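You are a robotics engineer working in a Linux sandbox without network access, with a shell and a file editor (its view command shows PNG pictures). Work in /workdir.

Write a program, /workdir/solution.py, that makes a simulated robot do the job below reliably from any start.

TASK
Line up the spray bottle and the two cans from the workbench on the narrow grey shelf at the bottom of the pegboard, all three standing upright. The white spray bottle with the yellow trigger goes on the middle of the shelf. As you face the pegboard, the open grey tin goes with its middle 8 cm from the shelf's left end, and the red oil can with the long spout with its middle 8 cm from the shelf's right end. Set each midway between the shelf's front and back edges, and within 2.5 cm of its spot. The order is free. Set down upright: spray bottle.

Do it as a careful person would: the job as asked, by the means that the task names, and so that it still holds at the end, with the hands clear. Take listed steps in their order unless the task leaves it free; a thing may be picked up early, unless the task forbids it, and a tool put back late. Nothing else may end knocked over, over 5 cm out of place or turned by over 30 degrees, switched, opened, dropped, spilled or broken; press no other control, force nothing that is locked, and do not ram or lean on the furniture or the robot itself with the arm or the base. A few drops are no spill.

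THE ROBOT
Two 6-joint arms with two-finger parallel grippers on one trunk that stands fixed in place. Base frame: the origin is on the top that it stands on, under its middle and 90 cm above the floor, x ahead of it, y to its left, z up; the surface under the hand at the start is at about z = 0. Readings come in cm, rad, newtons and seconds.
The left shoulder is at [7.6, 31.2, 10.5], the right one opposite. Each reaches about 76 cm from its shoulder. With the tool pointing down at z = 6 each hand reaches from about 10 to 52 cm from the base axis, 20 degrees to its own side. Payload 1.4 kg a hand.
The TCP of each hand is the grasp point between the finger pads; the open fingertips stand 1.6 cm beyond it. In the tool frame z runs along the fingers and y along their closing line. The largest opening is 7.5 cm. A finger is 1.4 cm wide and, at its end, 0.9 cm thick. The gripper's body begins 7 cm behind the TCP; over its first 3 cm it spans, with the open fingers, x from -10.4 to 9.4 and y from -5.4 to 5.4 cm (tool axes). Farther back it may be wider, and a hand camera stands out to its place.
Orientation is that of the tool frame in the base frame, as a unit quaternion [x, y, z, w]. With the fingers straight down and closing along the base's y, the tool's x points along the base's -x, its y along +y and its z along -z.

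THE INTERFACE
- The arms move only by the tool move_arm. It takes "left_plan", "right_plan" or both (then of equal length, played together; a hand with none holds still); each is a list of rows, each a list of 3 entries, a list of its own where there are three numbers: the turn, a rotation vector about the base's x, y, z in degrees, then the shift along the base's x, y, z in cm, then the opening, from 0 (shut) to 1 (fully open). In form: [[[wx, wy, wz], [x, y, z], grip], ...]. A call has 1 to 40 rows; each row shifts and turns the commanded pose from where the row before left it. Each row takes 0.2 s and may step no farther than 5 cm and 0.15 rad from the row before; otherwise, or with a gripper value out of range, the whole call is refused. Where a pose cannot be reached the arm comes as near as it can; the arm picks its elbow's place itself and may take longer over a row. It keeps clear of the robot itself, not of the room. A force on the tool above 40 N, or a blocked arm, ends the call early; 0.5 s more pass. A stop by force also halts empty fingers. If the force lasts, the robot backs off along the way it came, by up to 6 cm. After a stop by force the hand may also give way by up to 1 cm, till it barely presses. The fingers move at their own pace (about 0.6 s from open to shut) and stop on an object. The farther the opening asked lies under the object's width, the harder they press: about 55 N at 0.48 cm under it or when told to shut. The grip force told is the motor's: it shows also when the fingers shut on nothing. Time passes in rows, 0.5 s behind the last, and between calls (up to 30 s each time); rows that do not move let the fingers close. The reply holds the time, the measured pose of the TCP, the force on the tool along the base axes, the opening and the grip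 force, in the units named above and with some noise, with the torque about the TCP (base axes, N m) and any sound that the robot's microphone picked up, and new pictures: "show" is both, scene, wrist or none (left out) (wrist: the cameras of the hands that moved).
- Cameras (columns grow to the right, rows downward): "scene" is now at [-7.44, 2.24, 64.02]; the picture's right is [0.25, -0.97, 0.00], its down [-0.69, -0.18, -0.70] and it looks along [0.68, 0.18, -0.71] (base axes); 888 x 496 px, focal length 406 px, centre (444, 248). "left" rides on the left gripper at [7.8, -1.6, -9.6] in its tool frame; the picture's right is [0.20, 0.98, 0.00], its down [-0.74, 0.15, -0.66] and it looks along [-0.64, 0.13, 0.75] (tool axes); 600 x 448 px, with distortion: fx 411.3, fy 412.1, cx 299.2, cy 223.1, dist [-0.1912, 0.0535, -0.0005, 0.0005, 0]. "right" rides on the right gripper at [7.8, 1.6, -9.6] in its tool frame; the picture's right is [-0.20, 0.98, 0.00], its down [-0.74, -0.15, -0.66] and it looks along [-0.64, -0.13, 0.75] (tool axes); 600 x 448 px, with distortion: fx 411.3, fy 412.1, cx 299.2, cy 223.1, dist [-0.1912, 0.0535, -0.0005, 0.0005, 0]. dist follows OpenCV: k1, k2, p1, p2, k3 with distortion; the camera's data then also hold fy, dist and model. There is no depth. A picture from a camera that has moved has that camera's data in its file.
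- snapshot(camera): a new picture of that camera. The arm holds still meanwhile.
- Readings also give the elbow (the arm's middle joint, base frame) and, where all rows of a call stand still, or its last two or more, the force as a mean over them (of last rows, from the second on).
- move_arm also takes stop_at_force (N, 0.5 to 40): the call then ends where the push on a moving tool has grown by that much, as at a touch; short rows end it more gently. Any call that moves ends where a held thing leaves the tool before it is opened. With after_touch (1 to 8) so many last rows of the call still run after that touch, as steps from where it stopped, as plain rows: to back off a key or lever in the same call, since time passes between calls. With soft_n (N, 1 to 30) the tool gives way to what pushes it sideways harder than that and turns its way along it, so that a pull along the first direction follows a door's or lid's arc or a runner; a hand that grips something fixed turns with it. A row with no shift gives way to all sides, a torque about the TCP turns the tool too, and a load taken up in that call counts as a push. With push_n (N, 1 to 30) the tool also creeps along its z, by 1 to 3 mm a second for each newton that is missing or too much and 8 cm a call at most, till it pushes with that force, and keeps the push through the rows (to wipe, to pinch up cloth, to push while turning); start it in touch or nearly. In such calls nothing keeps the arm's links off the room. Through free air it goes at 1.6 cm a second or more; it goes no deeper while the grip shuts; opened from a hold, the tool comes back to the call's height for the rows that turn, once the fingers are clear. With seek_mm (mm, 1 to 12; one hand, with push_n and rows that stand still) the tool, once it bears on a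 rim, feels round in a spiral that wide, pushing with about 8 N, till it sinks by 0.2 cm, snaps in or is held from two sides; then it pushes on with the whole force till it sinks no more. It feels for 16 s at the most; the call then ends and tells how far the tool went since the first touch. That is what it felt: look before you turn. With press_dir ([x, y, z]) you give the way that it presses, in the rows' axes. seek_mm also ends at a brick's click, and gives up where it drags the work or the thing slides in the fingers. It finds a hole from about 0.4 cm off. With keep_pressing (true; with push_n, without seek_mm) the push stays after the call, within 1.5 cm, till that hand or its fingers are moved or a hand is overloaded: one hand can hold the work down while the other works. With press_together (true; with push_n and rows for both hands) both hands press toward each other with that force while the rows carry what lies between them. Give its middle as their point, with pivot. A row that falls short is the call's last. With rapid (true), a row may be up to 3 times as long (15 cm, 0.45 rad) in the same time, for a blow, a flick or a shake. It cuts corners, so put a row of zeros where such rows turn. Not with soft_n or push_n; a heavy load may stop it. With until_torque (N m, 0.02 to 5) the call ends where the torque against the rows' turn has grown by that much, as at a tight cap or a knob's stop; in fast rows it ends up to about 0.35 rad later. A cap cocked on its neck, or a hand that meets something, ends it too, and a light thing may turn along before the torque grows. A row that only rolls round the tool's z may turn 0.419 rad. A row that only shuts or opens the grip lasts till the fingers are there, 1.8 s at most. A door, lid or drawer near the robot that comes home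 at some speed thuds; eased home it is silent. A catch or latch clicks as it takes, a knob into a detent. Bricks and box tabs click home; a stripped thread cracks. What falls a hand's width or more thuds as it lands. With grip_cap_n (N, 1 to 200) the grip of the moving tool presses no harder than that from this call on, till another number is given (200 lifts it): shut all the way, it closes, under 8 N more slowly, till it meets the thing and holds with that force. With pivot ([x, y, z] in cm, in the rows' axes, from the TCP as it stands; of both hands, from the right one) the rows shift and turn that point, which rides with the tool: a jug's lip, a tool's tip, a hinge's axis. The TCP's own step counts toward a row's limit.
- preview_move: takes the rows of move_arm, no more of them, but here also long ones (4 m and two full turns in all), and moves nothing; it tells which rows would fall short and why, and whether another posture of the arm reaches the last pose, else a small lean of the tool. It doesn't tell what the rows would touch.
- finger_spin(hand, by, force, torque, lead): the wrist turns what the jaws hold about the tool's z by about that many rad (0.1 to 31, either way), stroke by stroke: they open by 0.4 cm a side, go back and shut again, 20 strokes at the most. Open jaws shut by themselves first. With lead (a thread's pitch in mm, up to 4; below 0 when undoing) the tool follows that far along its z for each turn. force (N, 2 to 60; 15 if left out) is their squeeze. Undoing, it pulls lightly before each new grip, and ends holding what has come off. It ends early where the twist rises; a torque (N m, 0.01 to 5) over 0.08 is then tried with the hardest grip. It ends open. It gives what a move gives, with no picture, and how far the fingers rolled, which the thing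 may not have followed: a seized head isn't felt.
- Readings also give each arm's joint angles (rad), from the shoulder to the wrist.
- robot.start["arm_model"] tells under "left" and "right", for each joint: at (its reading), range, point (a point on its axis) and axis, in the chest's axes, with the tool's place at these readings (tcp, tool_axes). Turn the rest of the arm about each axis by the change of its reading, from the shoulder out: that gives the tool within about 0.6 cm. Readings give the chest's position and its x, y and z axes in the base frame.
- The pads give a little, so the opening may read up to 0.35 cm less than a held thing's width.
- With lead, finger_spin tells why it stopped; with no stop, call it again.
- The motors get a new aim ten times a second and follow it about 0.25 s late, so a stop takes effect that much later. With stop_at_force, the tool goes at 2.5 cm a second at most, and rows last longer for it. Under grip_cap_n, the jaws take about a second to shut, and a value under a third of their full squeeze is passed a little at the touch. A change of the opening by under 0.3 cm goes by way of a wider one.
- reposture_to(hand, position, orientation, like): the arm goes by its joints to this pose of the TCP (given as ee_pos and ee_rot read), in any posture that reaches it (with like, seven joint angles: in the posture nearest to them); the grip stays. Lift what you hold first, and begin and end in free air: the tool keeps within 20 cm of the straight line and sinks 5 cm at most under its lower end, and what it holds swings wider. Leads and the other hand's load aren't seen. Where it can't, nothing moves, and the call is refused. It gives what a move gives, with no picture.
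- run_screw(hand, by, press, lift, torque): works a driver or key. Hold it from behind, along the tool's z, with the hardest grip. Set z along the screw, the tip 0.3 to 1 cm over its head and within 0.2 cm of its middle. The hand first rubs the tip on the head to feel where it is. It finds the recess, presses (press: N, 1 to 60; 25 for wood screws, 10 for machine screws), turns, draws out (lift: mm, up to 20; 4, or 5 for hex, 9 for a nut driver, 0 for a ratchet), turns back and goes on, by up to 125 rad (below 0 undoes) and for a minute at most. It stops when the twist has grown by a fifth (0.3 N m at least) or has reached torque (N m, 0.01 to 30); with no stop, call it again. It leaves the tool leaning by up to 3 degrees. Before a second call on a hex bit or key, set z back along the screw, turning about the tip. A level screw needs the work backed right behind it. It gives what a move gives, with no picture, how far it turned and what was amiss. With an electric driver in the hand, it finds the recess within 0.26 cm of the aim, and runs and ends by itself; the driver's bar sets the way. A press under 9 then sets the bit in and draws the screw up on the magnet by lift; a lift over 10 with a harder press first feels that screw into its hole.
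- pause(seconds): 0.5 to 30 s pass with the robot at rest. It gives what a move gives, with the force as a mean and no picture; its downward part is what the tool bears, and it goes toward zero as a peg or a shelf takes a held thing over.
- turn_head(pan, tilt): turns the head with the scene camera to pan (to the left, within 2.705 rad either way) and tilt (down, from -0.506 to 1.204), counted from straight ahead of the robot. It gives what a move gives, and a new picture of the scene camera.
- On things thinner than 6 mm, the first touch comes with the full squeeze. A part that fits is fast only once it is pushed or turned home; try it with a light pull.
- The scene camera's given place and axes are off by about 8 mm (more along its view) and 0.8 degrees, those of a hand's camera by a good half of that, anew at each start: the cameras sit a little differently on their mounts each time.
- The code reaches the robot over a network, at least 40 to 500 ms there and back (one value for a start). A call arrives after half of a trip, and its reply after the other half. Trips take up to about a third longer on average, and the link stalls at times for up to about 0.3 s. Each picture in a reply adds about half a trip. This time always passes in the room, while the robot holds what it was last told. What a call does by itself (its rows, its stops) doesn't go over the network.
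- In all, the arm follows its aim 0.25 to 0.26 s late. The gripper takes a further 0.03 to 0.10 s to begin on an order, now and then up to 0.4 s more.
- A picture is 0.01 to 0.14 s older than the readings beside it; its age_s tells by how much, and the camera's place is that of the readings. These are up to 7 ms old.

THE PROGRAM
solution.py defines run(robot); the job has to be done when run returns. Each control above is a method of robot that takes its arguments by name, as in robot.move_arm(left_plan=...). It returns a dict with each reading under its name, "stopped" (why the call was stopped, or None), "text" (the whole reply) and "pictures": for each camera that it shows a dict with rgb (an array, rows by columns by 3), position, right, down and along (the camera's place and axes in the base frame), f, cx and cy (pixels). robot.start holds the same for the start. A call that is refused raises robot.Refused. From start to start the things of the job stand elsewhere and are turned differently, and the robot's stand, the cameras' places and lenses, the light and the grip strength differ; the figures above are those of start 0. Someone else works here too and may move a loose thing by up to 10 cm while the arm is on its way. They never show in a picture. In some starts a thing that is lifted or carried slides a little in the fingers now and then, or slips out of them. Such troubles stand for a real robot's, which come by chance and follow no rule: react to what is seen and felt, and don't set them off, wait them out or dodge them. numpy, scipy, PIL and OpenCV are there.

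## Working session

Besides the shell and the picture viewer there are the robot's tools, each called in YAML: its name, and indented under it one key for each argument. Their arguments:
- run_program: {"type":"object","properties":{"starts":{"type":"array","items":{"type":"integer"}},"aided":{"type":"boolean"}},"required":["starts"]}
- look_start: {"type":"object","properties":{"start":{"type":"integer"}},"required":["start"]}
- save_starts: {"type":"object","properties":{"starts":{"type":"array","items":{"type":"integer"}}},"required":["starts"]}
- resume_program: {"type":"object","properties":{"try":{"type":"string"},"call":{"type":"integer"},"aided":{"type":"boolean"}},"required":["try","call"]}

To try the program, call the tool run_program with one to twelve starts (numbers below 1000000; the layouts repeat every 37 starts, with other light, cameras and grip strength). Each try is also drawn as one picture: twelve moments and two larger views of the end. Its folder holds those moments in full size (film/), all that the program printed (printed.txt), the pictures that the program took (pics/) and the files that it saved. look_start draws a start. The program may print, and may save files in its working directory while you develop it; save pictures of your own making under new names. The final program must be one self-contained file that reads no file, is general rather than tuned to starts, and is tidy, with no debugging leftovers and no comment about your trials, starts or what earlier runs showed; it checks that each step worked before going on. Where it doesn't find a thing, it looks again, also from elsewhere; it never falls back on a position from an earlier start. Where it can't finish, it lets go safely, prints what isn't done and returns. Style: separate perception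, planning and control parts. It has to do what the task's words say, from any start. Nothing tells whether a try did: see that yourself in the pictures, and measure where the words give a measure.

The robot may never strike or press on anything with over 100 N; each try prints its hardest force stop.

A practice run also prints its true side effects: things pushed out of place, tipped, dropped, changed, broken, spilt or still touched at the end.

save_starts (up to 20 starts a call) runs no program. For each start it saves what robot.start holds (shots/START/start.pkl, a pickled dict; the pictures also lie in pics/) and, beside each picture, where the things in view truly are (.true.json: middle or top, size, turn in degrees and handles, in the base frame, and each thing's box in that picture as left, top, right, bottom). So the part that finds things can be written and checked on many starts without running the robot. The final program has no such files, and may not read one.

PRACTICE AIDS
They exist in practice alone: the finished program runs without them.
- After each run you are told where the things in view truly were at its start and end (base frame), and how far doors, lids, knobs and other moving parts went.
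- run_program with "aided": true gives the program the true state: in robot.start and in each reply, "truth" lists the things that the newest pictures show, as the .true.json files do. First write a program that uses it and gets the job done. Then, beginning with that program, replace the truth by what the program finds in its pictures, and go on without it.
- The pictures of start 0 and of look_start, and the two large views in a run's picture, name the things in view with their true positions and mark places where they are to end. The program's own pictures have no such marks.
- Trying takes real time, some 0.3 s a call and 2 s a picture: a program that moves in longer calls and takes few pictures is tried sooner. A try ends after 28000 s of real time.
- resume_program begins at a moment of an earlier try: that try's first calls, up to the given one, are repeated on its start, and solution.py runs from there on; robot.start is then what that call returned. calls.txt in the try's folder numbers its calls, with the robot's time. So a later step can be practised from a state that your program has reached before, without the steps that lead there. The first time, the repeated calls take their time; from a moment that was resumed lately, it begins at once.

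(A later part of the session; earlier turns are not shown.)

```bash
cd /workdir && cat parts/30_plan.py
```

```text
# =============================================================================
# Planning
# =============================================================================

APPROACH = 6.0          # straight way of the hand to and from a thing
DRAG_HEIGHT = 0.3       # a thing that lies is lifted no more, so that the bench bears its foot
AMPLE = 4.5             # clearance beyond which more is worth nothing
TIGHT, LEAST_GAP = 0.8, 0.4     # clearances that are a last resort, and that rule a pose out
LEAST_BITE = 1.2        # a thing that could slide less far before it falls is gripped anew
JOINT_SLACK = 0.09
BODY_MARGIN = 1.2       # the robot keeps its hand this much farther from itself than from touching
COST_LIMITS = 130, 170, 450     # what a way may cost, by the most moves that were thought of
LOOKOUTS = [(26, 45, 33, 8, 42), (22, 0, 45, 42, 0)]
METRIC = np.array([1, 1, 1, 18, 18, 18.0])          # cm of way that each tool coordinate is worth
JOINT_METRIC = np.array([35, 40, 35, 25, 22, 18.0])  # the same for each joint
ROUTE_STEP = 1.2

# A hold is a way to grip a thing: tool poses in the thing's frame with their costs, the width that
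# is gripped, the hand's opening on the bench and on the shelf, and the added cost of a high lift.
Hold = namedtuple("Hold", "thing grasps costs width wide narrow risk")
Transfer = namedtuple("Transfer", "cost thing hold grasp target")


def under_pads(points):
    """Which points, given in the tool frame, lie between the fingers' inner faces."""
    x, z = points[..., 0], points[..., 2]
    return (z < 1.6) & (z > -6.2) & (x < 0.9) & (x > 0.8 * (z - 1.6) - 0.2)


def room_around(thing, tools, spheres):
    """Least gap between a thing and a set of the hand's spheres, at tool poses in the thing's frame."""
    return (thing.gap(apply(tools, spheres[:, :3])) - spheres[:, 3]).min(-1)


def secure(thing, grip):
    """Whether a thing would still lie between the pads if it slid down a little."""
    points = apply(inverse(shift(LEAST_BITE * UP) @ grip), thing.points)
    return (under_pads(points) & (np.abs(points[:, 1]) < 1.7)).any()


def sound_hold(thing, wide, narrow, widest, candidates, risk=0.0):
    """Of rows of cost and tool coordinates, those that fit round the thing and close on it evenly.

    Each is also tried with the hand rolled over, which serves for a thing that lies.
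    """
    candidates = np.array(candidates)
    poses = np.concatenate([tool_pose(candidates[:, 1:]) @ turn(2, roll) for roll in (0, np.pi)])
    room = room_around(thing, poses, np.vstack([PALM, HAND_CAMERA]))
    fits = (room > 0.7) & (room_around(thing, poses, finger_spheres(wide)) > 0.35)
    kept = []
    for pose, cost in zip(poses[fits], (np.tile(candidates[:, 0], 2) + 6 * np.maximum(0, 2 - room))[fits]):
        points = apply(inverse(pose), thing.points)
        across = points[under_pads(points) & (np.abs(points[:, 1]) < wide / 2), 1]
        if len(across) and np.ptp(across) < widest and abs(across.max() + across.min()) < 0.6:
            kept.append((pose, cost, np.ptp(across)))
    grasps, costs, widths = map(np.array, zip(*kept))
    return Hold(thing, grasps, costs, widths.max(), wide, narrow, risk)


def tin_holds():
    """The wall is pinched from above the rim, the deeper the better; a flat pinch reaches under the shelf."""
    def pinches(depths, pitches):
        rows = []
        for course, side, depth, pitch in itertools.product(
                deg(np.arange(0, 360, 15)), (-1, 1), depths, deg(pitches)):
            # The pads cross the rim this far ahead of the TCP and behind it; the wall is held midway.
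            ahead = 1.55 * np.cos(pitch) + 0.5 * np.sin(pitch)
            behind = (depth + 0.8 / np.cos(pitch)) / np.tan(pitch)
            place = apply(turn(2, course), np.array([(behind - ahead) / 2, 4.0 * side, TIN.height - depth]))
            rows.append([20 * max(0, deg(45) - pitch) + 7 * (1.7 - depth), *place[0], course, 0, pitch])
        return rows

    return [sound_hold(TIN, 4.2, 3.2, 1.3, pinches((0.7, 1.2, 1.7), [27, 30, 33, 36, 39, 42, 45, 60])),
            sound_hold(TIN, 4.2, 3.2, 1.3, pinches((0.0, 0.3), [22, 24]), risk=np.inf)]


def bottle_holds():
    """The neck is held under the collar, which bars a slide, or else the head; the trigger stays free."""
    def neck(cost, height, courses, pitches):
        return [[cost + 0.2 * abs(pitch + 10) + 10 * abs(np.sin(2 * course)), -0.7 * np.cos(course),
                 -0.7 * np.sin(course), height, course, 0, deg(pitch)]
                for course, pitch in itertools.product(deg(courses), pitches)]

    lengthwise = neck(0, 14.2, [-8, 0, 8, 160, 180, 200], (-20, -15, -10, -7, -4, 0, 10))
    crosswise = neck(50, 14.3, [-120, -105, -90, -75, -60, 60, 75, 90, 105, 120, 180], range(-30, 35, 5))
    head = [[cost + 10 * (z - 20.2) + 0.1 * abs(pitch - 15), x, 0, z, course, 0, deg(pitch)]
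            for (cost, x), z, course, pitch in itertools.product(
                ((20, -0.8), (24, 0.4)), (20.2, 21.0), (0, np.pi), (-10, 0, 10, 20, 30, 45, 52, 60))]
    return [sound_hold(BOTTLE, FULL_OPENING, 6.0, 3.0, lengthwise),
            sound_hold(BOTTLE, FULL_OPENING, 6.0, 3.0, head, risk=150),
            sound_hold(BOTTLE, 4.4, 4.4, 3.4, crosswise, risk=np.inf)]


def oil_can_holds():
    """The straight part of the spout is pinched."""
    return [sound_hold(OIL_CAN, 6.5, 3.2, 0.9, [
        [2 * (z - 9.5) + 0.1 * abs(pitch - 20), 0, 0, z, course, 0, deg(pitch)]
        for course, z, pitch in itertools.product(
            deg(np.arange(0, 360, 15)), (9.5, 10.5, 11.5), (5, 10, 15, 20, 30, 45))])]


HOLDS = {TIN: tin_holds(), BOTTLE: bottle_holds(), OIL_CAN: oil_can_holds()}


def segment_distance(points, a, b):
    along, offset = (b - a)[..., None, :], points - a[..., None, :]
    share = np.clip(np.einsum("...k,...k", offset, along) / (along ** 2).sum(-1), 0, 1)
    offset = offset - share[..., None] * along
    return np.sqrt(np.einsum("...k,...k", offset, offset))


class Space:
    """The room that the arm has, with one thing left out as the one it handles.

    The hand keeps above the floor, which is the bench unless it is raised.
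    """

    def __init__(self, world, opening, handled=None, floor=0.0):
        self.arm, self.opening, self.handled, self.floor = world.arm, opening, handled, floor
        self.to_board = inverse(world.board)
        self.things = [(thing, inverse(pose)) for thing, pose in world.poses.items()
                       if thing is not handled]
        idle = apply(self.to_board, world.idle_spheres[:, :3])
        radii = world.idle_spheres[:, 3:]
        self.obstacles = np.vstack([FITTINGS, np.c_[(idle - radii).min(0), (idle + radii).max(0)].ravel()])
        self.solids = np.vstack([SUPPORTS, self.obstacles])

    def surroundings(self, centres, radii, boxes):
        gaps = box_distance(apply(self.to_board, centres), boxes, np.max(radii) + AMPLE + 1)
        gaps = np.minimum(gaps, segment_distance(centres, *HEAD_POST) - POST_RADIUS)
        for thing, frame in self.things:
            gaps = np.minimum(gaps, thing.gap(apply(frame, centres)))
        return (gaps - radii).min(-1)

    def own_body(self, centres, radii, upper_arm):
        foot = segment_distance(centres, self.arm.foot, self.arm.foot + self.arm.links[0, 2] * UP)
        upper = segment_distance(centres, upper_arm[:, 0], upper_arm[:, -2:].mean(1))
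        return (np.minimum(foot - FOOT_RADIUS, upper - UPPER_ARM[:, 3].max()) - radii).min(-1)

    def clearance(self, tools, loads=None, resting=False):
        """Least gap at each tool pose, with the handled thing at the poses in loads."""
        joints, slack = self.arm.joints_for(tools)
        gaps = np.full(len(tools), -10.0)
        able = slack > -0.02
        if not able.any():
            return gaps
        centres, radii = self.arm.spheres(joints[able], self.opening)
        upper_arm, hand = centres[:, :len(UPPER_ARM)], len(UPPER_ARM) + len(FOREARM) + len(WRIST)
        lowest = centres[..., 2] - radii
        least = [self.surroundings(centres, radii, self.solids),
                 self.own_body(centres[:, hand:], radii[hand:] + BODY_MARGIN, upper_arm),
                 segment_distance(apply(tools[able], GUARDED), self.arm.foot,
                                  self.arm.foot + GUARD_HEIGHT * UP).min(-1) - GUARD_RADIUS,
                 1.5 * lowest.min(-1), 1.5 * (lowest[:, hand:].min(-1) - self.floor), 0.5 + 30 * slack[able]]
        if loads is not None:
            points = apply(loads[able], self.handled.outline)
            least += [self.surroundings(points, 0.1, self.obstacles if resting else self.solids),
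                      self.own_body(points, 0.1, upper_arm)]
            least += [] if resting else [points[..., 2].min(-1)]
        gaps[able] = np.min(least, axis=0)
        return gaps

    def exposure(self, loads):
        """How far the handled thing is carried near the bench's end, beyond it, or over other things."""
        middles = apply(loads, self.handled.middle)[:, 0]
        total = np.clip(apply(self.to_board, middles)[:, 1] - (BENCH_LEFT_END - 8), 0, 8)
        for _, frame in self.things:
            if not on_shelf(inverse(frame)):
                total += np.clip(10 - np.linalg.norm(apply(frame, middles)[:, :2], axis=1), 0, 5)
        return total


def opening_at(hold, rest):
    """How far the hand is open beside a thing; there is less room on the shelf."""
    return hold.narrow if on_shelf(rest) else hold.wide


def raised(world, rests):
    """Where a thing is carried just above its resting pose: over the lip, or low under the shelf."""
    cramped = (inverse(world.board) @ rests)[..., 0, 3] > -SHELF_DEPTH - 5
    lift = np.where(on_shelf(rests), LIP_TOP - SHELF_TOP + 2.2, np.where(cramped, 0.9, 2.5))
    return shift(np.where(standing(rests), lift, DRAG_HEIGHT)[..., None] * UP) @ rests


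def hovering(world, rest):
    """Where a thing is aimed for the last time before it is lowered."""
    lift = LIP_TOP - SHELF_TOP + 0.7 if on_shelf(rest) else 0.9 if standing(rest) else DRAG_HEIGHT
    return shift(lift * UP) @ rest


def standing_off(world, rest):
    """Where the free carrying of a thing begins or ends; at the shelf that is in front of the lip."""
    return shift(-SHELF_DEPTH * on_shelf(rest) * world.board[:3, 0]) @ raised(world, rest)


def crowding(gap):
    return (AMPLE / np.clip(gap, 0.1, AMPLE)) ** 2


def best_entries(space, rests, tools):
    """The poses from which the open hand best comes straight to the tool poses, and their costs."""
    entries = np.stack([tools @ shift(-APPROACH * UP), shift(0.8 * APPROACH * UP) @ tools])
    hand, costs = space.arm.hand_spheres(space.opening), []
    for entry, surcharge in zip(entries, (0, 6)):
        gap = space.clearance(entry)
        left = gap > LEAST_GAP
        way = inverse(rests[left]) @ np.linspace(tools[left], entry[left], 5)
        cost = np.where(left, 0.5 * crowding(gap) + surcharge, np.inf)
        cost[left] += 300 * np.maximum(0, 0.3 - room_around(space.handled, way, hand).min(0))
        costs.append(cost)
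    return entries[np.argmin(costs, axis=0), np.arange(len(tools))], np.min(costs, axis=0)


def access_cost(world, hold, rests, grasps, there=False):
    """Cost of taking or leaving a thing at each resting pose with each grasp.

    The thing needs room of its own only if it is not there already.
    """
    thing = hold.thing
    space = Space(world, opening_at(hold, rests[0]), thing)
    shape = len(rests), len(grasps)
    depths = apply(space.to_board @ rests, thing.outline)[..., 0].max(-1)
    in_board = on_shelf(rests) & (depths > 0.3) & (not there)
    rests, grasps = np.repeat(rests, shape[1], axis=0), np.tile(grasps, (shape[0], 1, 1))
    tools, lifted = rests @ grasps, raised(world, rests)
    joints, slack = world.arm.joints_for(np.stack([tools, lifted @ grasps]))
    slack = slack.min(0)
    rolled_over = np.maximum(0, tools[:, 2, 0]) ** 2 + tools[:, 2, 1] ** 2
    cost = 30 * np.maximum(0, 0.2 - slack) + 5 * (joints[0, :, 4:] ** 2).sum(-1) + 100 * rolled_over
    for tried in world.vain_grasps:
        cost += 20 * ((distance(tools, tried) < 2) & (lean(inverse(tried) @ tools) < deg(12)))
    gap = np.where(np.repeat(~in_board, shape[1]) & (slack > JOINT_SLACK), AMPLE, 0.0)
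    left = gap > LEAST_GAP
    gap[left] = space.clearance(tools[left])
    left = gap > LEAST_GAP
    loads = None if there else lifted[left]
    gap[left] = np.minimum(gap[left], space.clearance((lifted @ grasps)[left], loads, resting=True))
    left = gap > LEAST_GAP
    cost[left] += crowding(gap[left]) + 120 * (gap[left] < TIGHT)
    cost[left] += best_entries(space, rests[left], tools[left])[1]
    return np.where(left, cost, np.inf).reshape(shape)


def shelf_spot(world, thing):
    return world.board @ shift([0.1 - SHELF_DEPTH / 2, thing.spot, SHELF_TOP])


def spot_under(pose):
    """The place on the shelf or the bench under a pose, as a choice of one spot."""
    return surface_under(pose[None])


def bench_spots(world):
    """Places on the open bench, at a handy distance from the arm."""
    x, y = np.meshgrid(np.arange(-28, -13, 3.5), np.arange(-36, BENCH_LEFT_END - 6, 4))
    spots = surface_under(world.board @ shift(np.c_[x.ravel(), y.ravel(), 0 * x.ravel()]))
    out = distance(spots, shift(world.arm.foot))
    return spots[(out > 28) & (out < 46)]


def turned(spots, stance, step):
    """The stance at each of the spots, turned every way."""
    return (spots[:, None] @ turn(2, deg(np.arange(0, 360, step))) @ stance).reshape(-1, 4, 4)


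class Targets:
    """Poses in which a thing may be left, each with the cost of the rest of its way."""

    def __init__(self, world, thing, poses, costs):
        best = np.argsort(costs)[:min(np.isfinite(costs).sum(), 300)]
        self.world, self.thing, self.poses, self.costs = world, thing, poses[best], costs[best]
        self.holds = [hold._replace(costs=hold.costs + hold.risk) for hold in HOLDS[thing]
                      if np.isfinite(hold.risk)] if on_shelf(poses[0]) else HOLDS[thing]

    def leaving(self, hold, grasps):
        """For each grasp, the best target and its cost."""
        count = max(48, 12000 // len(grasps))
        costs = access_cost(self.world, hold, self.poses[:count], grasps) + self.costs[:count, None]
        return self.poses[np.argmin(costs, axis=0)], costs.min(0)

    def best_transfer(self, pose):
        transfers = []
        for hold in self.holds:
            take = access_cost(self.world, hold, pose[None], hold.grasps, there=True)[0] + hold.costs
            usable = np.isfinite(take)
            if usable.any() and len(self.poses):
                targets, costs = self.leaving(hold, hold.grasps[usable])
                transfers += [Transfer(cost, self.thing, hold, grasp, target) for cost, grasp, target
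                              in zip(take[usable] + costs, hold.grasps[usable], targets)]
        return min(transfers, key=lambda transfer: transfer.cost, default=None)

    def onward_costs(self, poses):
        """The cost of the way from each of the poses to the best target."""
        totals = [np.full(len(poses), np.inf)]
        for hold in self.holds if len(self.poses) else []:
            leave = self.leaving(hold, hold.grasps)[1] + hold.costs
            best = np.argsort(leave)[:40]
            totals.append((access_cost(self.world, hold, poses, hold.grasps[best]) + leave[best]).min(1))
        return np.min(totals, axis=0)


def transfers(world, thing):
    """The best next move of a thing on its way to the shelf: straight there, then with ever more stopovers.

    At a stopover it stands on the bench, or still lies there, but turned a handier way.
    """
    pose = world.poses[thing]
    goals = turned(shelf_spot(world, thing)[None], np.eye(4), 7.5)
    targets = Targets(world, thing, goals, np.zeros(len(goals)))
    yield targets.best_transfer(pose) if standing(pose) else None
    below = shift(apply(pose, thing.middle)[0] * [1, 1, 0])
    spots = bench_spots(world)
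    spots = spots[np.argsort(distance(spots, below))[:24]]
    lying = thing.lying[np.argmax(thing.lying[:, 2, :3] @ pose[2, :3])]
    for stance in (np.eye(4), np.eye(4) if standing(pose) else lying):
        stops = turned(spots, stance, 30)
        detours = 0.3 * distance(stops, pose) + 3 * Space(world, 0, thing).exposure(stops)
        targets = Targets(world, thing, stops, targets.onward_costs(stops) + detours)
        yield targets.best_transfer(pose)


def choose_transfer(world, things):
    """The best next move of any of the things; stopovers are thought of only where they are needed."""
    options = []
    for limit, *more in zip(COST_LIMITS, *(transfers(world, thing) for thing in things)):
        options += filter(None, more)
        if any(option.cost < limit for option in options):
            return min(options, key=lambda option: option.cost)
    return None


def plan_rest(world, hold, grip, spots, stance, wanted):
    """How best to set down a thing at one of the spots, in a stance and with the tool near a wanted pose.

    The grip is the tool's pose in the thing's frame.  Where the wrist cannot
    hold the thing level, it comes down with a slight tilt.
    """
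    tilts = deg(np.arange(-12, 13, 3))
    ahead = turn(2, -tool_coords(stance @ grip)[3]) @ shift(-stance[:3, 3]) @ stance
    stances = hold.thing.lowered(turn(1, tilts) @ ahead)
    rests = np.concatenate([turned(spots, tilted, 5) for tilted in stances])
    tools = rests @ grip
    swerves = np.abs(wrap(tool_coords(tools)[:, 3] - tool_coords(wanted)[3]))
    costs = (access_cost(world, hold, rests, grip[None])[:, 0] + distance(tools, wanted)
             + 40 * swerves + 100 * np.abs(tilts).repeat(len(rests) // len(tilts)))
    return rests[np.argmin(costs)] if np.isfinite(costs.min()) else None


def plan_delivery(world, transfer, grip):
    """Where to set down a held thing: at its target if the grip allows that, else on the bench.

    Gives the resting pose and the stance that it comes near to, or None.
    """
    thing, target, pose = transfer.thing, transfer.target, world.poses[transfer.thing]
    wanted, spots = target @ transfer.grasp, bench_spots(world)
    if pose[2, 3] < 4:
        spots = np.concatenate([spots, spot_under(pose)])
    choices = [(spots, stance, pose @ grip if on_shelf(target) else wanted)
               for stance in (np.eye(4), world.settled(thing, pose))]
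    risky = on_shelf(target) and pose[2, 3] < SHELF_TOP and not secure(thing, grip)
    choices.insert(len(choices) if risky else 0, (spot_under(target), target, wanted))
    for spots, stance, wanted in choices:
        rest = plan_rest(world, transfer.hold, grip, spots, stance, wanted)
        if rest is not None:
            return rest, stance
    return None, None


def in_place(world, thing):
    if thing not in world.poses:
        return False
    pose = world.poses[thing]
    return distance(pose, shelf_spot(world, thing)) < 1.7 and lean(pose) < deg(5)


def look_poses(world):
    """Poses beside the things, from which the hand camera sees the board's lower left corner."""
    corner = apply(world.board, on_board(hole_place(HOLE_COLUMNS, 0)))[0]
    coords = []
    for out, swing, z, squint, pitch in LOOKOUTS:
        place = world.arm.foot + [out * np.cos(deg(swing)), out * np.sin(deg(swing)), z]
        x, y, _ = corner - place
        coords.append([*place, np.arctan2(y, x) - deg(squint), 0, deg(pitch)])
    return tool_pose(coords)


def plan_rise(space, start, floor):
    """Tool poses on a way straight up till the hand is above a floor; None if it is barred."""
    across, hand = unit(np.cross(start[:3, 3] - space.arm.foot, UP)), space.arm.hand_spheres(space.opening)
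    way = [start]
    while (apply(way[-1], hand[:, :3])[:, 2] - hand[:, 3]).min() < floor + 2:
        # The wrist tips no more than its limit asks for.
        steps = np.array([nudge(way[-1], np.r_[1.5 * UP, tip * across]) for tip in deg(np.arange(15))])
        way.append(steps[np.argmax(np.minimum(space.arm.joints_for(steps)[1], 0.1))])
    gaps = space.clearance(np.array(way))
    return way if gaps.min() > min(1.0, gaps[0] - 0.5) else None


def line(a, b):
    return np.linspace(a, b, int(np.linalg.norm(b - a) / ROUTE_STEP) + 2)


def cheapest_path(ends, samples, count, weights):
    """The best way between two points through some of the samples.  An edge is checked once it is wanted."""
    weight = weights(samples)
    good = np.flatnonzero(np.isfinite(weight))[:count]
    nodes, weight = np.vstack([ends, samples[good]]), np.r_[weights(ends), weight[good]]
    length = np.linalg.norm(nodes[:, None] - nodes, axis=-1)
    near = length <= np.sort(length, axis=1)[:, min(24, len(nodes) - 1), None]
    near[0, 1] = True
    a, b = np.nonzero(np.triu(near | near.T, 1))
    cost = length[a, b] * np.minimum(weight[a], weight[b]) + 1.0
    edge = {pair: k for k, pair in enumerate(zip(a, b))}
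    checked = set()
    for _ in range(150):
        total, previous = dijkstra(csr_matrix((cost, (a, b)), length.shape), False, 1, True)
        if not np.isfinite(total[0]):
            return None
        path = [0]
        while path[-1] != 1:
            path.append(previous[path[-1]])
        fresh = {edge[min(pair), max(pair)] for pair in zip(path, path[1:])} - checked
        if not fresh:
            return nodes[path]
        lines = [line(nodes[a[k]], nodes[b[k]]) for k in fresh]
        for k, values in zip(fresh, np.split(weights(np.vstack(lines)), np.cumsum(list(map(len, lines))))):
            cost[k] = (length[a[k], b[k]] + 1e-6) * values.mean() + 1.0
        checked |= fresh
    return None


def find_path(ends, freedom, weights):
    """A way of little weight between two points, which strays from the line only in the free coordinates."""
    rng = np.random.default_rng(0)

    def scatter(path, count, spreads):
        share = np.clip(rng.uniform(-0.2, 1.2, count), 0, 1) * (len(path) - 1)
        base = np.stack([np.interp(share, np.arange(len(path)), column) for column in path.T], -1)
        return base + rng.choice(spreads, (count, 1)) * rng.normal(size=base.shape) * freedom

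    if weights(np.linspace(*ends, 60)).mean() < 1.3:
        return ends
    for count in (250, 600):
        path = cheapest_path(ends, scatter(ends, 6 * count, (2.0, 5.0, 9.0, 14.0)), count, weights)
        if path is not None:
            nearby = np.vstack([path[1:-1], scatter(path, 150, (0.0, 1.0, 2.5))])
            smoother = cheapest_path(ends, nearby, 80, weights)
            return path if smoother is None else smoother
    return None


def dragging(thing, tools, load):
    """The tool poses, lowered so that the load stays down on the bench for as long as it leans far."""
    lowest = apply(tools @ load, thing.points[::8])[..., 2].min(-1)
    height = np.maximum(DRAG_HEIGHT, lowest * ramp(lean(tools @ load), deg(45), deg(20)))
    return shift((height - lowest)[:, None] * UP) @ tools


def plan_route(space, start, goal, load=None):
    """Tool poses on a roomy way between two poses; load is the held thing in the tool frame.

    The way is sought in tool coordinates, which keep a load level, and failing that in joint angles.
    """
    arm, ends = space.arm, np.stack([start, goal])
    drags = load is not None and not standing(start @ load)

    def gaps(tools):
        return space.clearance(tools, None if load is None else tools @ load, resting=drags)

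    least = min(1.2, gaps(ends).min() - 0.3)

    def weights(tools):
        gap = gaps(tools)
        weight = crowding(np.maximum(gap, 1.0)) * (1 + 2 * np.maximum(0, 1 - gap))
        if load is not None:
            weight = weight + space.exposure(tools @ load)
        if space.handled is BOTTLE:
            # So heavy a load swings where the wrist is bent far sideways.
            weight = weight + 10 * ramp(np.abs(arm.joints_for(tools)[0][:, 4]), deg(45), deg(70))
        return np.where(gap > least, weight, np.inf)

    def by_way_of(coords, metric, freedom, poses_at):
        def tools(points):
            poses = poses_at(points / metric)
            return dragging(space.handled, poses, load) if drags else poses

        path = find_path(coords * metric, freedom, lambda points: weights(tools(points)))
        if path is None:
            return []
        return list(tools(np.vstack([line(a, b)[1:] for a, b in zip(path, path[1:])])))

    return (by_way_of(tool_coords(ends), METRIC, [1, 1, 1, 1, 0, load is None or drags], tool_pose)
            or by_way_of(arm.joints_for(ends)[0], JOINT_METRIC, 1, lambda q: arm.true_frames(q)[-1]))
```

```bash
cd /workdir && cat parts/24_world.py parts/40_hand.py; cat dev/rp.py
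```

```text
# ---- What is known of the scene ------------------------------------------------

# How far off the arm's foot and joints may be at first, and how much that changes on a long move.
ARM_DOUBT = np.r_[1.0, 1.0, 0.4, deg([1.5, 1.0, 1.0, 1.5, 2.0, 3.0])]
ARM_DRIFT = np.r_[0.1, 0.1, 0.1, deg([0.3, 0.4, 0.4, 0.7, 0.9, 1.3])]
MOUNT_DOUBT = np.r_[0.3, 0.3, 0.55, deg([0.45, 0.45, 0.5])]
HOLE_NOISE = np.r_[0.05, 0.05, 0.05, deg([0.1, 0.1, 0.1])]
FINGER_RAIL = [-9.0, 1.0, -5.8, 5.8, -8.0, -6.4]
SURE_FIT, GOOD_FIT, POOR_FIT = 0.72, 0.62, 0.45
FAINT_FIT = 0.35            # enough for the white bottle close up before the white board
PARTLY_SEEN, WELL_SEEN = 0.35, 0.55
# A short and a long slide in the fingers: down, across the pads and along them, and the turns about these.
UPRIGHT_SLIDES = [0.7, 0.25, 0.2, 0.02, 0.05, 0.02], [1.8, 0.3, 0.5, 0.04, 0.2, 0.04]
WALL_SLIDES = [0.5, 0.25, 0.5, 0.02, 0.05, 0.02], [1.5, 0.3, 1.5, 0.04, 0.2, 0.04]
BOARD_SEARCH = shift([55.0, 30.0, 0.0])     # the middle of where the board is looked for


def error_slopes(pose_of, error):
    """How a pose changes with each of the arm's errors."""
    return np.array([difference(pose_of(error + 1e-4 * step), pose_of(error))
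                     for step in np.eye(len(error))]).T / 1e-4


class World:
    """The poses of the board and the things, and the errors of the arm and its camera."""

    def __init__(self, start):
        self.arm, self.idle_arm = Arm(start, "left"), Arm(start, "right")
        self.idle_spheres = np.vstack([np.c_[piece] for piece in self.idle_arm.pieces(start)])
        self.board, self.poses = None, {}
        self.vain_grasps = []       # tool poses at which the hand did not get hold of a thing
        self.head_error = np.eye(4)
        self.mount = None
        self.arm_covariance, self.last_joints = np.diag(ARM_DOUBT ** 2), None
        self.past_errors = []       # the arm's errors at the looks since the holes were last counted anew
        self.swinging = False       # whether the last look found the wrist far from where it was thought
        self.whites = {}

    def tool(self, reading):
        return self.arm.true_pose(self.arm.read_pose(reading))

    def tool_doubt(self, reading):
        """How far off the tool's pose may be, as a shift and a turn in the base frame."""
        joints = self.arm.read_joints(reading)
        slopes = error_slopes(lambda error: self.arm.true_frames(joints, error)[-1], self.arm.error)
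        return np.sqrt(np.diag(slopes @ self.arm_covariance @ slopes.T))

    def recount_holes(self):
        """Let the next picture of the hand camera decide anew which hole is which."""
        self.arm_covariance[:3, :3] += np.diag(ARM_DOUBT[:3] ** 2)
        self.past_errors = []

    def gauge(self, name, view, leeway=0.0):
        white = board_white(view, inverse(self.board) @ view.pose)
        if white is None:
            white = self.whites.get(name, np.full(3, 1.2 * np.median(view.rgb)))
        self.whites[name] = white
        return Gauge(view, white, leeway)

    def head_gauge(self, reading):
        """The head camera's picture, lined up with the board; None while the board is not found."""
        picture = reading["pictures"]["scene"]
        told = camera_pose(picture)
        view = View(picture, told @ self.head_error)
        for centres, radii in self.arm.pieces(reading) + self.idle_arm.pieces(reading):
            view.hide(centres, radii + 0.5)
        if self.board is None:
            found = register(view, inverse(BOARD_SEARCH) @ view.pose, (10, 1.5))
            if found is None:
                return None
            board = told @ inverse(found[0])
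            ground = apply(board, found[0][:3, 3] * [1, 1, 0] + [35, 10, 0])[0]
            self.board = turn(2, heading(board))
            self.board[:2, 3] = (ground - apply(self.board, found[0][:3, 3] + [35, 10, 0])[0])[:2]
        else:
            found = register(view, inverse(self.board) @ view.pose, (0.6, 0.6))
        if found is not None and found[2] >= 60:
            view.pose = self.board @ found[0]
            self.head_error = inverse(told) @ view.pose
        return self.gauge("scene", view)

    def calibrate_mount(self, reading):
        """Find how the hand camera sits on the gripper from the outline of the fingers."""
        picture = reading["pictures"][self.arm.side]
        told = inverse(self.arm.read_pose(reading)) @ camera_pose(picture)
        view = View(picture, told)
        view.hide(box_points(FINGER_RAIL), 0.6)
        gauge = Gauge(view, np.percentile(view.rgb, 70, axis=(0, 1)))
        fit = fit_shape(finger_parts(reading[self.arm.side + "_grip_width"]), np.eye(4), [gauge],
                        MOUNT_DOUBT, told)
        self.mount = inverse(fit.pose) @ told if fit.quality > GOOD_FIT else told

    def hand_gauge(self, reading):
        """The hand camera's picture; the holes in it correct the arm's error."""
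        view = View(reading["pictures"][self.arm.side], self.mount)
        view.hide(box_points(FINGER_RAIL), 0.15)
        for part in finger_parts(reading[self.arm.side + "_grip_width"]):
            view.hide(part.rings.reshape(-1, 3), 0.12)
        joints = self.arm.solve(self.arm.read_pose(reading))[0]
        if self.last_joints is not None:
            moved = np.linalg.norm(joints - self.last_joints)
            self.arm_covariance += np.diag(ARM_DRIFT ** 2) * min(1.0, 0.15 + moved)
        self.last_joints = joints

        def camera(error):
            return inverse(self.board) @ self.arm.true_frames(joints, error)[-1] @ self.mount

        # The holes are counted from the arm's usual error, which a passing swing of the wrist barely alters.
        before, usual = self.arm.error, camera(np.mean(self.past_errors or [self.arm.error], axis=0))
        slopes = error_slopes(camera, before)
        spread = slopes @ self.arm_covariance @ slopes.T
        view.pose = self.board @ usual
        clutter = sum(map(self.hulls, self.poses), self.box_hulls(SHELF) + self.box_hulls(FITTINGS))
        found = register(view, usual, np.sqrt(np.diag(spread)[1:3]) + 0.2, clutter)
        if found is not None and found[2] >= 30:
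            noise = np.linalg.inv(found[1]) + np.diag(HOLE_NOISE ** 2)
            gain = self.arm_covariance @ slopes.T @ np.linalg.inv(spread + noise)
            for _ in range(3):
                miss = difference(found[0], camera(self.arm.error))
                self.arm.error = before + gain @ (miss + slopes @ (self.arm.error - before))
            self.arm_covariance -= gain @ slopes @ self.arm_covariance
            self.past_errors.append(self.arm.error)
        self.swinging = np.linalg.norm(difference(camera(self.arm.error), camera(before))[3:]) > deg(2.0)
        view.pose = self.board @ camera(self.arm.error)
        return self.gauge(self.arm.side, view, leeway=0.5)

    def hulls(self, thing):
        return [apply(self.poses[thing], part.rings.reshape(-1, 3)) for part in thing.parts]

    def box_hulls(self, boxes):
        return [apply(self.board, box_points(box, 13)) for box in boxes]

    def screens(self, thing, pose, eye):
        """Hulls of the other things and of the shelf's parts that may stand before a thing."""
        middle = apply(pose, thing.middle)[0]
        away = np.linalg.norm((middle - eye)[:2])
        hulls = [hull for other, place in self.poses.items() for hull in self.hulls(other)
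                 if other is not thing and np.linalg.norm((place[:3, 3] - eye)[:2]) < away]
        depth, _, height = apply(inverse(self.board), middle)[0]
        plate, lip = self.box_hulls(SHELF)
        if (height > SHELF_TOP) != (eye[2] > SHELF_TOP):
            hulls += [plate, lip]
        elif depth > -SHELF_DEPTH:
            hulls.append(lip)
        return hulls

    def gauges_for(self, thing, pose, gauges):
        return [gauge.without(self.screens(thing, pose, gauge.view.pose[:3, 3])) for gauge in gauges]

    def settled(self, thing, pose):
        """The pose in which a thing rests, standing or lying, if it is near a given one."""
        if standing(pose):
            return stood_up(pose)
        points = apply(pose, thing.points)
        beyond = apply(inverse(self.board), points)[:, 1] > BENCH_LEFT_END
        return shift(-points[beyond == beyond.min(), 2].min() * UP) @ pose

    def fit_resting(self, thing, guess, gauges, doubt):
        """Fit a thing that rests near a guess.  On the shelf it may lean on the lip."""
        guess = anchor = self.settled(thing, guess)
        spread = [doubt, doubt, 0, 0, 0, 0.3 * doubt * (thing is not TIN)]
        if not standing(guess):
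            anchor = shift(apply(guess, thing.middle)[0]) @ turn(2, heading(guess @ turn(1, -np.pi / 2)))
            spread = [doubt, doubt, 0.3, 0.25 * doubt * (thing is not TIN), 0.06, 0.12 * doubt]
        elif on_shelf(guess):
            depth = (inverse(self.board) @ guess)[0, 3]
            guess = anchor = shift((-SHELF_DEPTH / 2 - depth) * self.board[:3, 0]) @ guess
            spread[2:5] = 0.15, 0.05, 0.05
        return fit_shape(thing.parts, guess, self.gauges_for(thing, guess, gauges), spread, anchor)

    def bench_places(self, spacing):
        x, y = np.mgrid[-56:-1:spacing, -50:BENCH_LEFT_END + 3:spacing].reshape(2, -1)
        places = apply(self.board, np.c_[x, y, 0 * x])
        from_feet = np.linalg.norm(places[:, None] - [self.arm.foot, self.idle_arm.foot], axis=-1).min(1)
        return places[(from_feet > 2 * FOOT_RADIUS) & (places[:, 0] > 3)]

    def search_standing(self, thing, gauges, near=None):
        """The best fit of a thing that stands on the bench or on the shelf, anywhere or near a pose."""
        along = np.arange(2 - SHELF_LENGTH / 2, SHELF_LENGTH / 2 - 1)
        shelf = apply(self.board, np.c_[0 * along - SHELF_DEPTH / 2, along, 0 * along + SHELF_TOP])
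        stances = turn(2, deg(np.arange(0, 360, 45 if thing is BOTTLE else 360)))
        fits = [NO_FIT]
        for places, count in ((self.bench_places(1.0), 3), (shelf, 1)):
            if near is not None:
                places = places[np.linalg.norm(places - near[:3, 3], axis=1) < 12]
            fits += [self.fit_resting(thing, guess, gauges, 0.7) for gauge in gauges if len(places)
                     for guess in likely_places(thing.parts, stances, places, gauge, count)]
        best = max(fits, key=worth)
        if thing is TIN or best.quality < POOR_FIT:
            return best
        turned = best_turn(thing.parts[2:], best.pose, self.gauges_for(thing, best.pose, gauges))
        return self.fit_resting(thing, turned, gauges, 0.3)

    def search_lying(self, thing, gauges):
        """The best fit of a thing that has fallen over on the bench."""
        stances = (turn(2, deg(np.arange(0, 360, 10)))[:, None] @ thing.lying).reshape(-1, 4, 4)
        fits = [self.fit_resting(thing, guess, gauges, 0.9) for gauge in gauges
                for guess in likely_places(thing.parts, stances, self.bench_places(1.5), gauge, 6, blur=5)]
        return self.fit_resting(thing, max(fits, key=worth).pose, gauges, 0.5)

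    def fits(self, thing, gauges, thorough):
        """Fits of a thing by ever wider searches: near where it was, anywhere, and fallen over."""
        if thing in self.poses:
            yield self.search_standing(thing, gauges, self.poses[thing])
        if thorough:
            yield self.search_standing(thing, gauges)
            yield self.search_lying(thing, gauges)

    def search(self, thing, gauges, thorough):
        best = NO_FIT
        for fit in self.fits(thing, gauges, thorough):
            best = max(best, fit, key=worth)
            if best.quality > SURE_FIT and best.seen > WELL_SEEN:
                break
        return best

    def update(self, gauges, things, thorough=False):
        """Confirm, correct or look for each of the things.  Gives those that were not seen."""
        unseen = []
        for thing in things:
            fit = self.fit_resting(thing, self.poses[thing], gauges, 0.4) if thing in self.poses else NO_FIT
            if fit.seen < PARTLY_SEEN or fit.quality < GOOD_FIT:
                gone = fit.seen > PARTLY_SEEN and fit.quality < POOR_FIT
                fit = self.search(thing, gauges, thorough)
                if fit.seen < WELL_SEEN or fit.quality < GOOD_FIT:
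                    unseen.append(thing)
                    if gone:
                        del self.poses[thing]
                    continue
            self.poses[thing] = fit.pose
        return unseen

    def let_fall(self, thing):
        """Until it is seen again, a thing that left the fingers is taken to rest right below."""
        pose = self.poses[thing]
        over_shelf = (inverse(self.board) @ pose)[0, 3] > -SHELF_DEPTH
        self.poses[thing] = self.settled(thing, pose if over_shelf else shift(-pose[2, 3] * UP) @ pose)

    def sight(self, thing, guess, gauge, reading):
        """Fit a resting thing as the hand camera sees it, which takes up the tool's error too."""
        doubt = [0.4, 0.4, 0.1, 0.003, 0.003, 0.02] if standing(guess) else [0.6, 0.6, 0.3, 0.04, 0.04, 0.04]
        spread = np.hypot(self.tool_doubt(reading), doubt)
        anchor = shift(self.tool(reading)[:3, 3])
        return fit_shape(thing.parts, guess, self.gauges_for(thing, guess, [gauge]), spread, anchor)

    def sight_held(self, thing, grip, gauges, reading):
        """Fit a thing in the fingers; the grip counts as unchanged unless the hand's picture shows more."""
        tool = self.tool(reading)
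        guess = tool @ inverse(grip)
        gauges = self.gauges_for(thing, guess, gauges)
        level = tool @ turn(1, -tool_coords(tool)[5])
        near, far = (fit_shape(thing.parts, guess, gauges, spread, level)
                     for spread in (WALL_SLIDES if thing is TIN else UPRIGHT_SLIDES))
        better = far.quality > 1.15 * near.quality and far.quality * far.seen > near.quality * near.seen
        fit = far if better and far.quality > GOOD_FIT and far.seen > 0.2 else near
        view, shape = gauges[0].view, outline(thing.parts, guess, gauges[0].view)
        before, after = view.project(apply(np.stack([guess, fit.pose]), shape.points))
        moved = np.abs(((after - before) * shape.normals).sum(-1))[view.shows(before)]
        kept = judge(thing.parts, guess, gauges)
        return fit if moved.sum() >= 2.0 * len(moved) and fit.quality > kept.quality + 0.03 else kept


# =============================================================================
# Control
# =============================================================================

class Mishap(Exception):
    """A step did not work."""


class Hand:
    """Moves the working arm through true poses and keeps its latest readings."""

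    MOST_ROWS = 40
    FRICTION, MOST_LEAD, MOST_LAG = deg(1.5), deg(3.0), 4.5

    def __init__(self, robot, arm):
        self.robot, self.arm = robot, arm
        self.reading = dict(robot.start)
        self.command = arm.read_pose(self.reading)
        self.opening, self.weight = FULL_OPENING, 0.0
        # The joints come to rest short of their command, which therefore lies this much beyond.
        self.lead = np.zeros(6)
        self.adrift = False         # whether the robot's own command may differ from the reckoned one

    def sensed(self, name):
        return self.reading[f"{self.arm.side}_{name}"]

    @property
    def pose(self):
        return self.arm.true_pose(self.arm.read_pose(self.reading))

    @property
    def out_of_reach(self):
        return "out of reach" in self.reading["text"]

    def bear(self, weight):
        self.weight, self.lead = weight, np.zeros(6)

    def aims(self, poses):
        """The joint angles to ask for, so that the tool with its load truly comes to the poses."""
        joints = self.arm.joints_for(poses)[0]
        return joints - self.arm.sag(joints, self.weight) + self.lead

    def play(self, commands, **options):
        """Send commanded poses as rows."""
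        for first in range(0, len(commands), self.MOST_ROWS):
            batch = [self.command, *commands[first:first + self.MOST_ROWS]]
            rows = [[np.degrees(step[3:]).tolist(), step[:3].tolist(), self.opening / FULL_OPENING]
                    for step in map(difference, batch[1:], batch)]
            try:
                self.reading.update(self.robot.move_arm(**{self.arm.side + "_plan": rows}, **options))
            except self.robot.Refused as refusal:
                raise Mishap(f"a move was refused ({refusal})") from refusal
            # After a call that ends early, the rows go on from where the arm has got to.
            self.adrift |= self.out_of_reach
            early = self.reading["stopped"] or self.out_of_reach
            self.command = self.arm.read_pose(self.reading) if early else batch[-1]
            lag = difference(batch[-1], self.arm.frames(self.aims(self.pose))[-1])
            if self.reading["stopped"] or np.linalg.norm(lag * METRIC) > self.MOST_LAG:
                self.lead = np.zeros(6)
                raise Mishap(f"a move ended early ({self.reading['stopped'] or 'the arm fell short'})")

    def follow(self, route, pace, **options):
        """Go through tool poses, easing in and out, at up to pace cm a row."""
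        if self.adrift:
            self.lead = np.zeros(6)
        route = np.array([self.pose, *route])
        steps = np.array(list(map(difference, route[1:], route)))
        way = np.r_[0, np.cumsum(np.linalg.norm(steps * METRIC, axis=1) + 1e-6)]
        lag = self.arm.solve(self.command)[0] - self.aims(self.pose)
        count = int((way[-1] + 30 * np.linalg.norm(lag)) / pace) + 3
        speed = np.minimum(np.minimum(np.arange(count) + 0.5, count - 0.5 - np.arange(count)), 2.5)
        shares = np.cumsum(speed) / speed.sum()
        stops = np.interp(shares * way[-1], way, np.arange(len(way)))
        begun = np.minimum(stops.astype(int), len(steps) - 1)
        poses = np.array([nudge(route[k], (stop - k) * steps[k]) for k, stop in zip(begun, stops)])
        self.play(self.arm.frames(self.aims(poses) + np.outer(1 - shares, lag))[-1], **options)

    def trim_command(self):
        """Correct the reckoned command: in free air it lies no farther off than friction explains."""
        rest = self.aims(self.pose) - self.lead
        lag = np.clip(self.arm.solve(self.command)[0] - rest, -self.FRICTION, self.FRICTION)
        self.command, self.adrift = self.arm.frames(rest + lag)[-1], self.out_of_reach

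    def settle(self, pose, tolerance):
        """Make up for what the joints' friction leaves."""
        for _ in range(3):
            if np.linalg.norm(difference(pose, self.pose) * METRIC * [1, 1, 1, 0.6, 0.6, 0.6]) < tolerance:
                return
            miss = self.arm.joints_for(pose)[0] - self.arm.joints_for(self.pose)[0]
            self.lead = np.clip(self.lead + 0.8 * miss, -self.MOST_LEAD, self.MOST_LEAD)
            step = difference(self.arm.frames(self.aims(pose))[-1], self.command)
            self.play([nudge(self.command, share * step) for share in (0.4, 0.8, 1.0)])

    def move(self, pose, pace, tolerance):
        self.follow([pose], pace)
        if self.adrift:
            self.trim_command()
        self.settle(pose, tolerance)

    def set_opening(self, opening):
        self.opening = opening
        self.play([self.command] * 2)

    def look(self, cameras):
        self.play([self.command], show=cameras)
        return self.reading
"""replay the looks of an unlogged run: rp.py RUN LOGGED_RUN LOGGED_CALL FROM TO"""
from lg import *
def looks(run,L,e,a,b):
    S=L[0]['reply']; w=World(S); told=inverse(w.arm.read_pose(S))@camera_pose(S['pictures']['left']); d=f'/workdir/runs/{run}/pics/'
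    for n in range(a,b+1):
        if not os.path.exists(d+'%03d_left.json'%n): continue
        pics={c:dict(json.load(open(d+'%03d_%s.json'%(n,c))),rgb=cv2.imread(d+'%03d_%s.png'%(n,c))[...,::-1]) for c in ('left','scene') if os.path.exists(d+'%03d_%s.json'%(n,c))}
        T=camera_pose(pics['left'])@inverse(told); q=w.arm.solve(T)[0]*w.arm.signs+w.arm.STRAIGHT
        r=dict(e['reply'],pictures=pics); r['left_ee_pos']=T[:3,3]; r['left_ee_rot']=Rotation.from_matrix(T[:3,:3]).as_quat(); r['left_joint angles']=np.insert(q,2,0)
        yield n,r
if __name__=='__main__':
    run,name=sys.argv[1:3]; k,a,b=map(int,sys.argv[3:6]); L=load(name); e=L[k]; w=world_at(L,e); th=BY[e['thing']]; grip=e['grip']; w.past_errors=[x['error'] for x in L[k-24:k:2]]
    for n,r in looks(run,L,e,a,b):
        if 'scene' not in r['pictures']: continue
        before=w.tool(r); w.poses[th]=before@inverse(grip)
        G=[w.hand_gauge(r),w.head_gauge(r)]; T=w.tool(r)
        f=w.sight_held(th,grip,G[:1] if w.swinging else G,r); grip=inverse(f.pose)@T
        print(n,'q4 %.0f'%np.degrees(w.arm.read_joints(r)[4]),co(T),'upd',(difference(T,before)*D).round(1),'q%.2f'%f.quality,'grip',(difference(grip,e['grasp'])*D).round(1),'foot %.1f'%f.pose[2,3],'SW'*int(w.swinging))
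```

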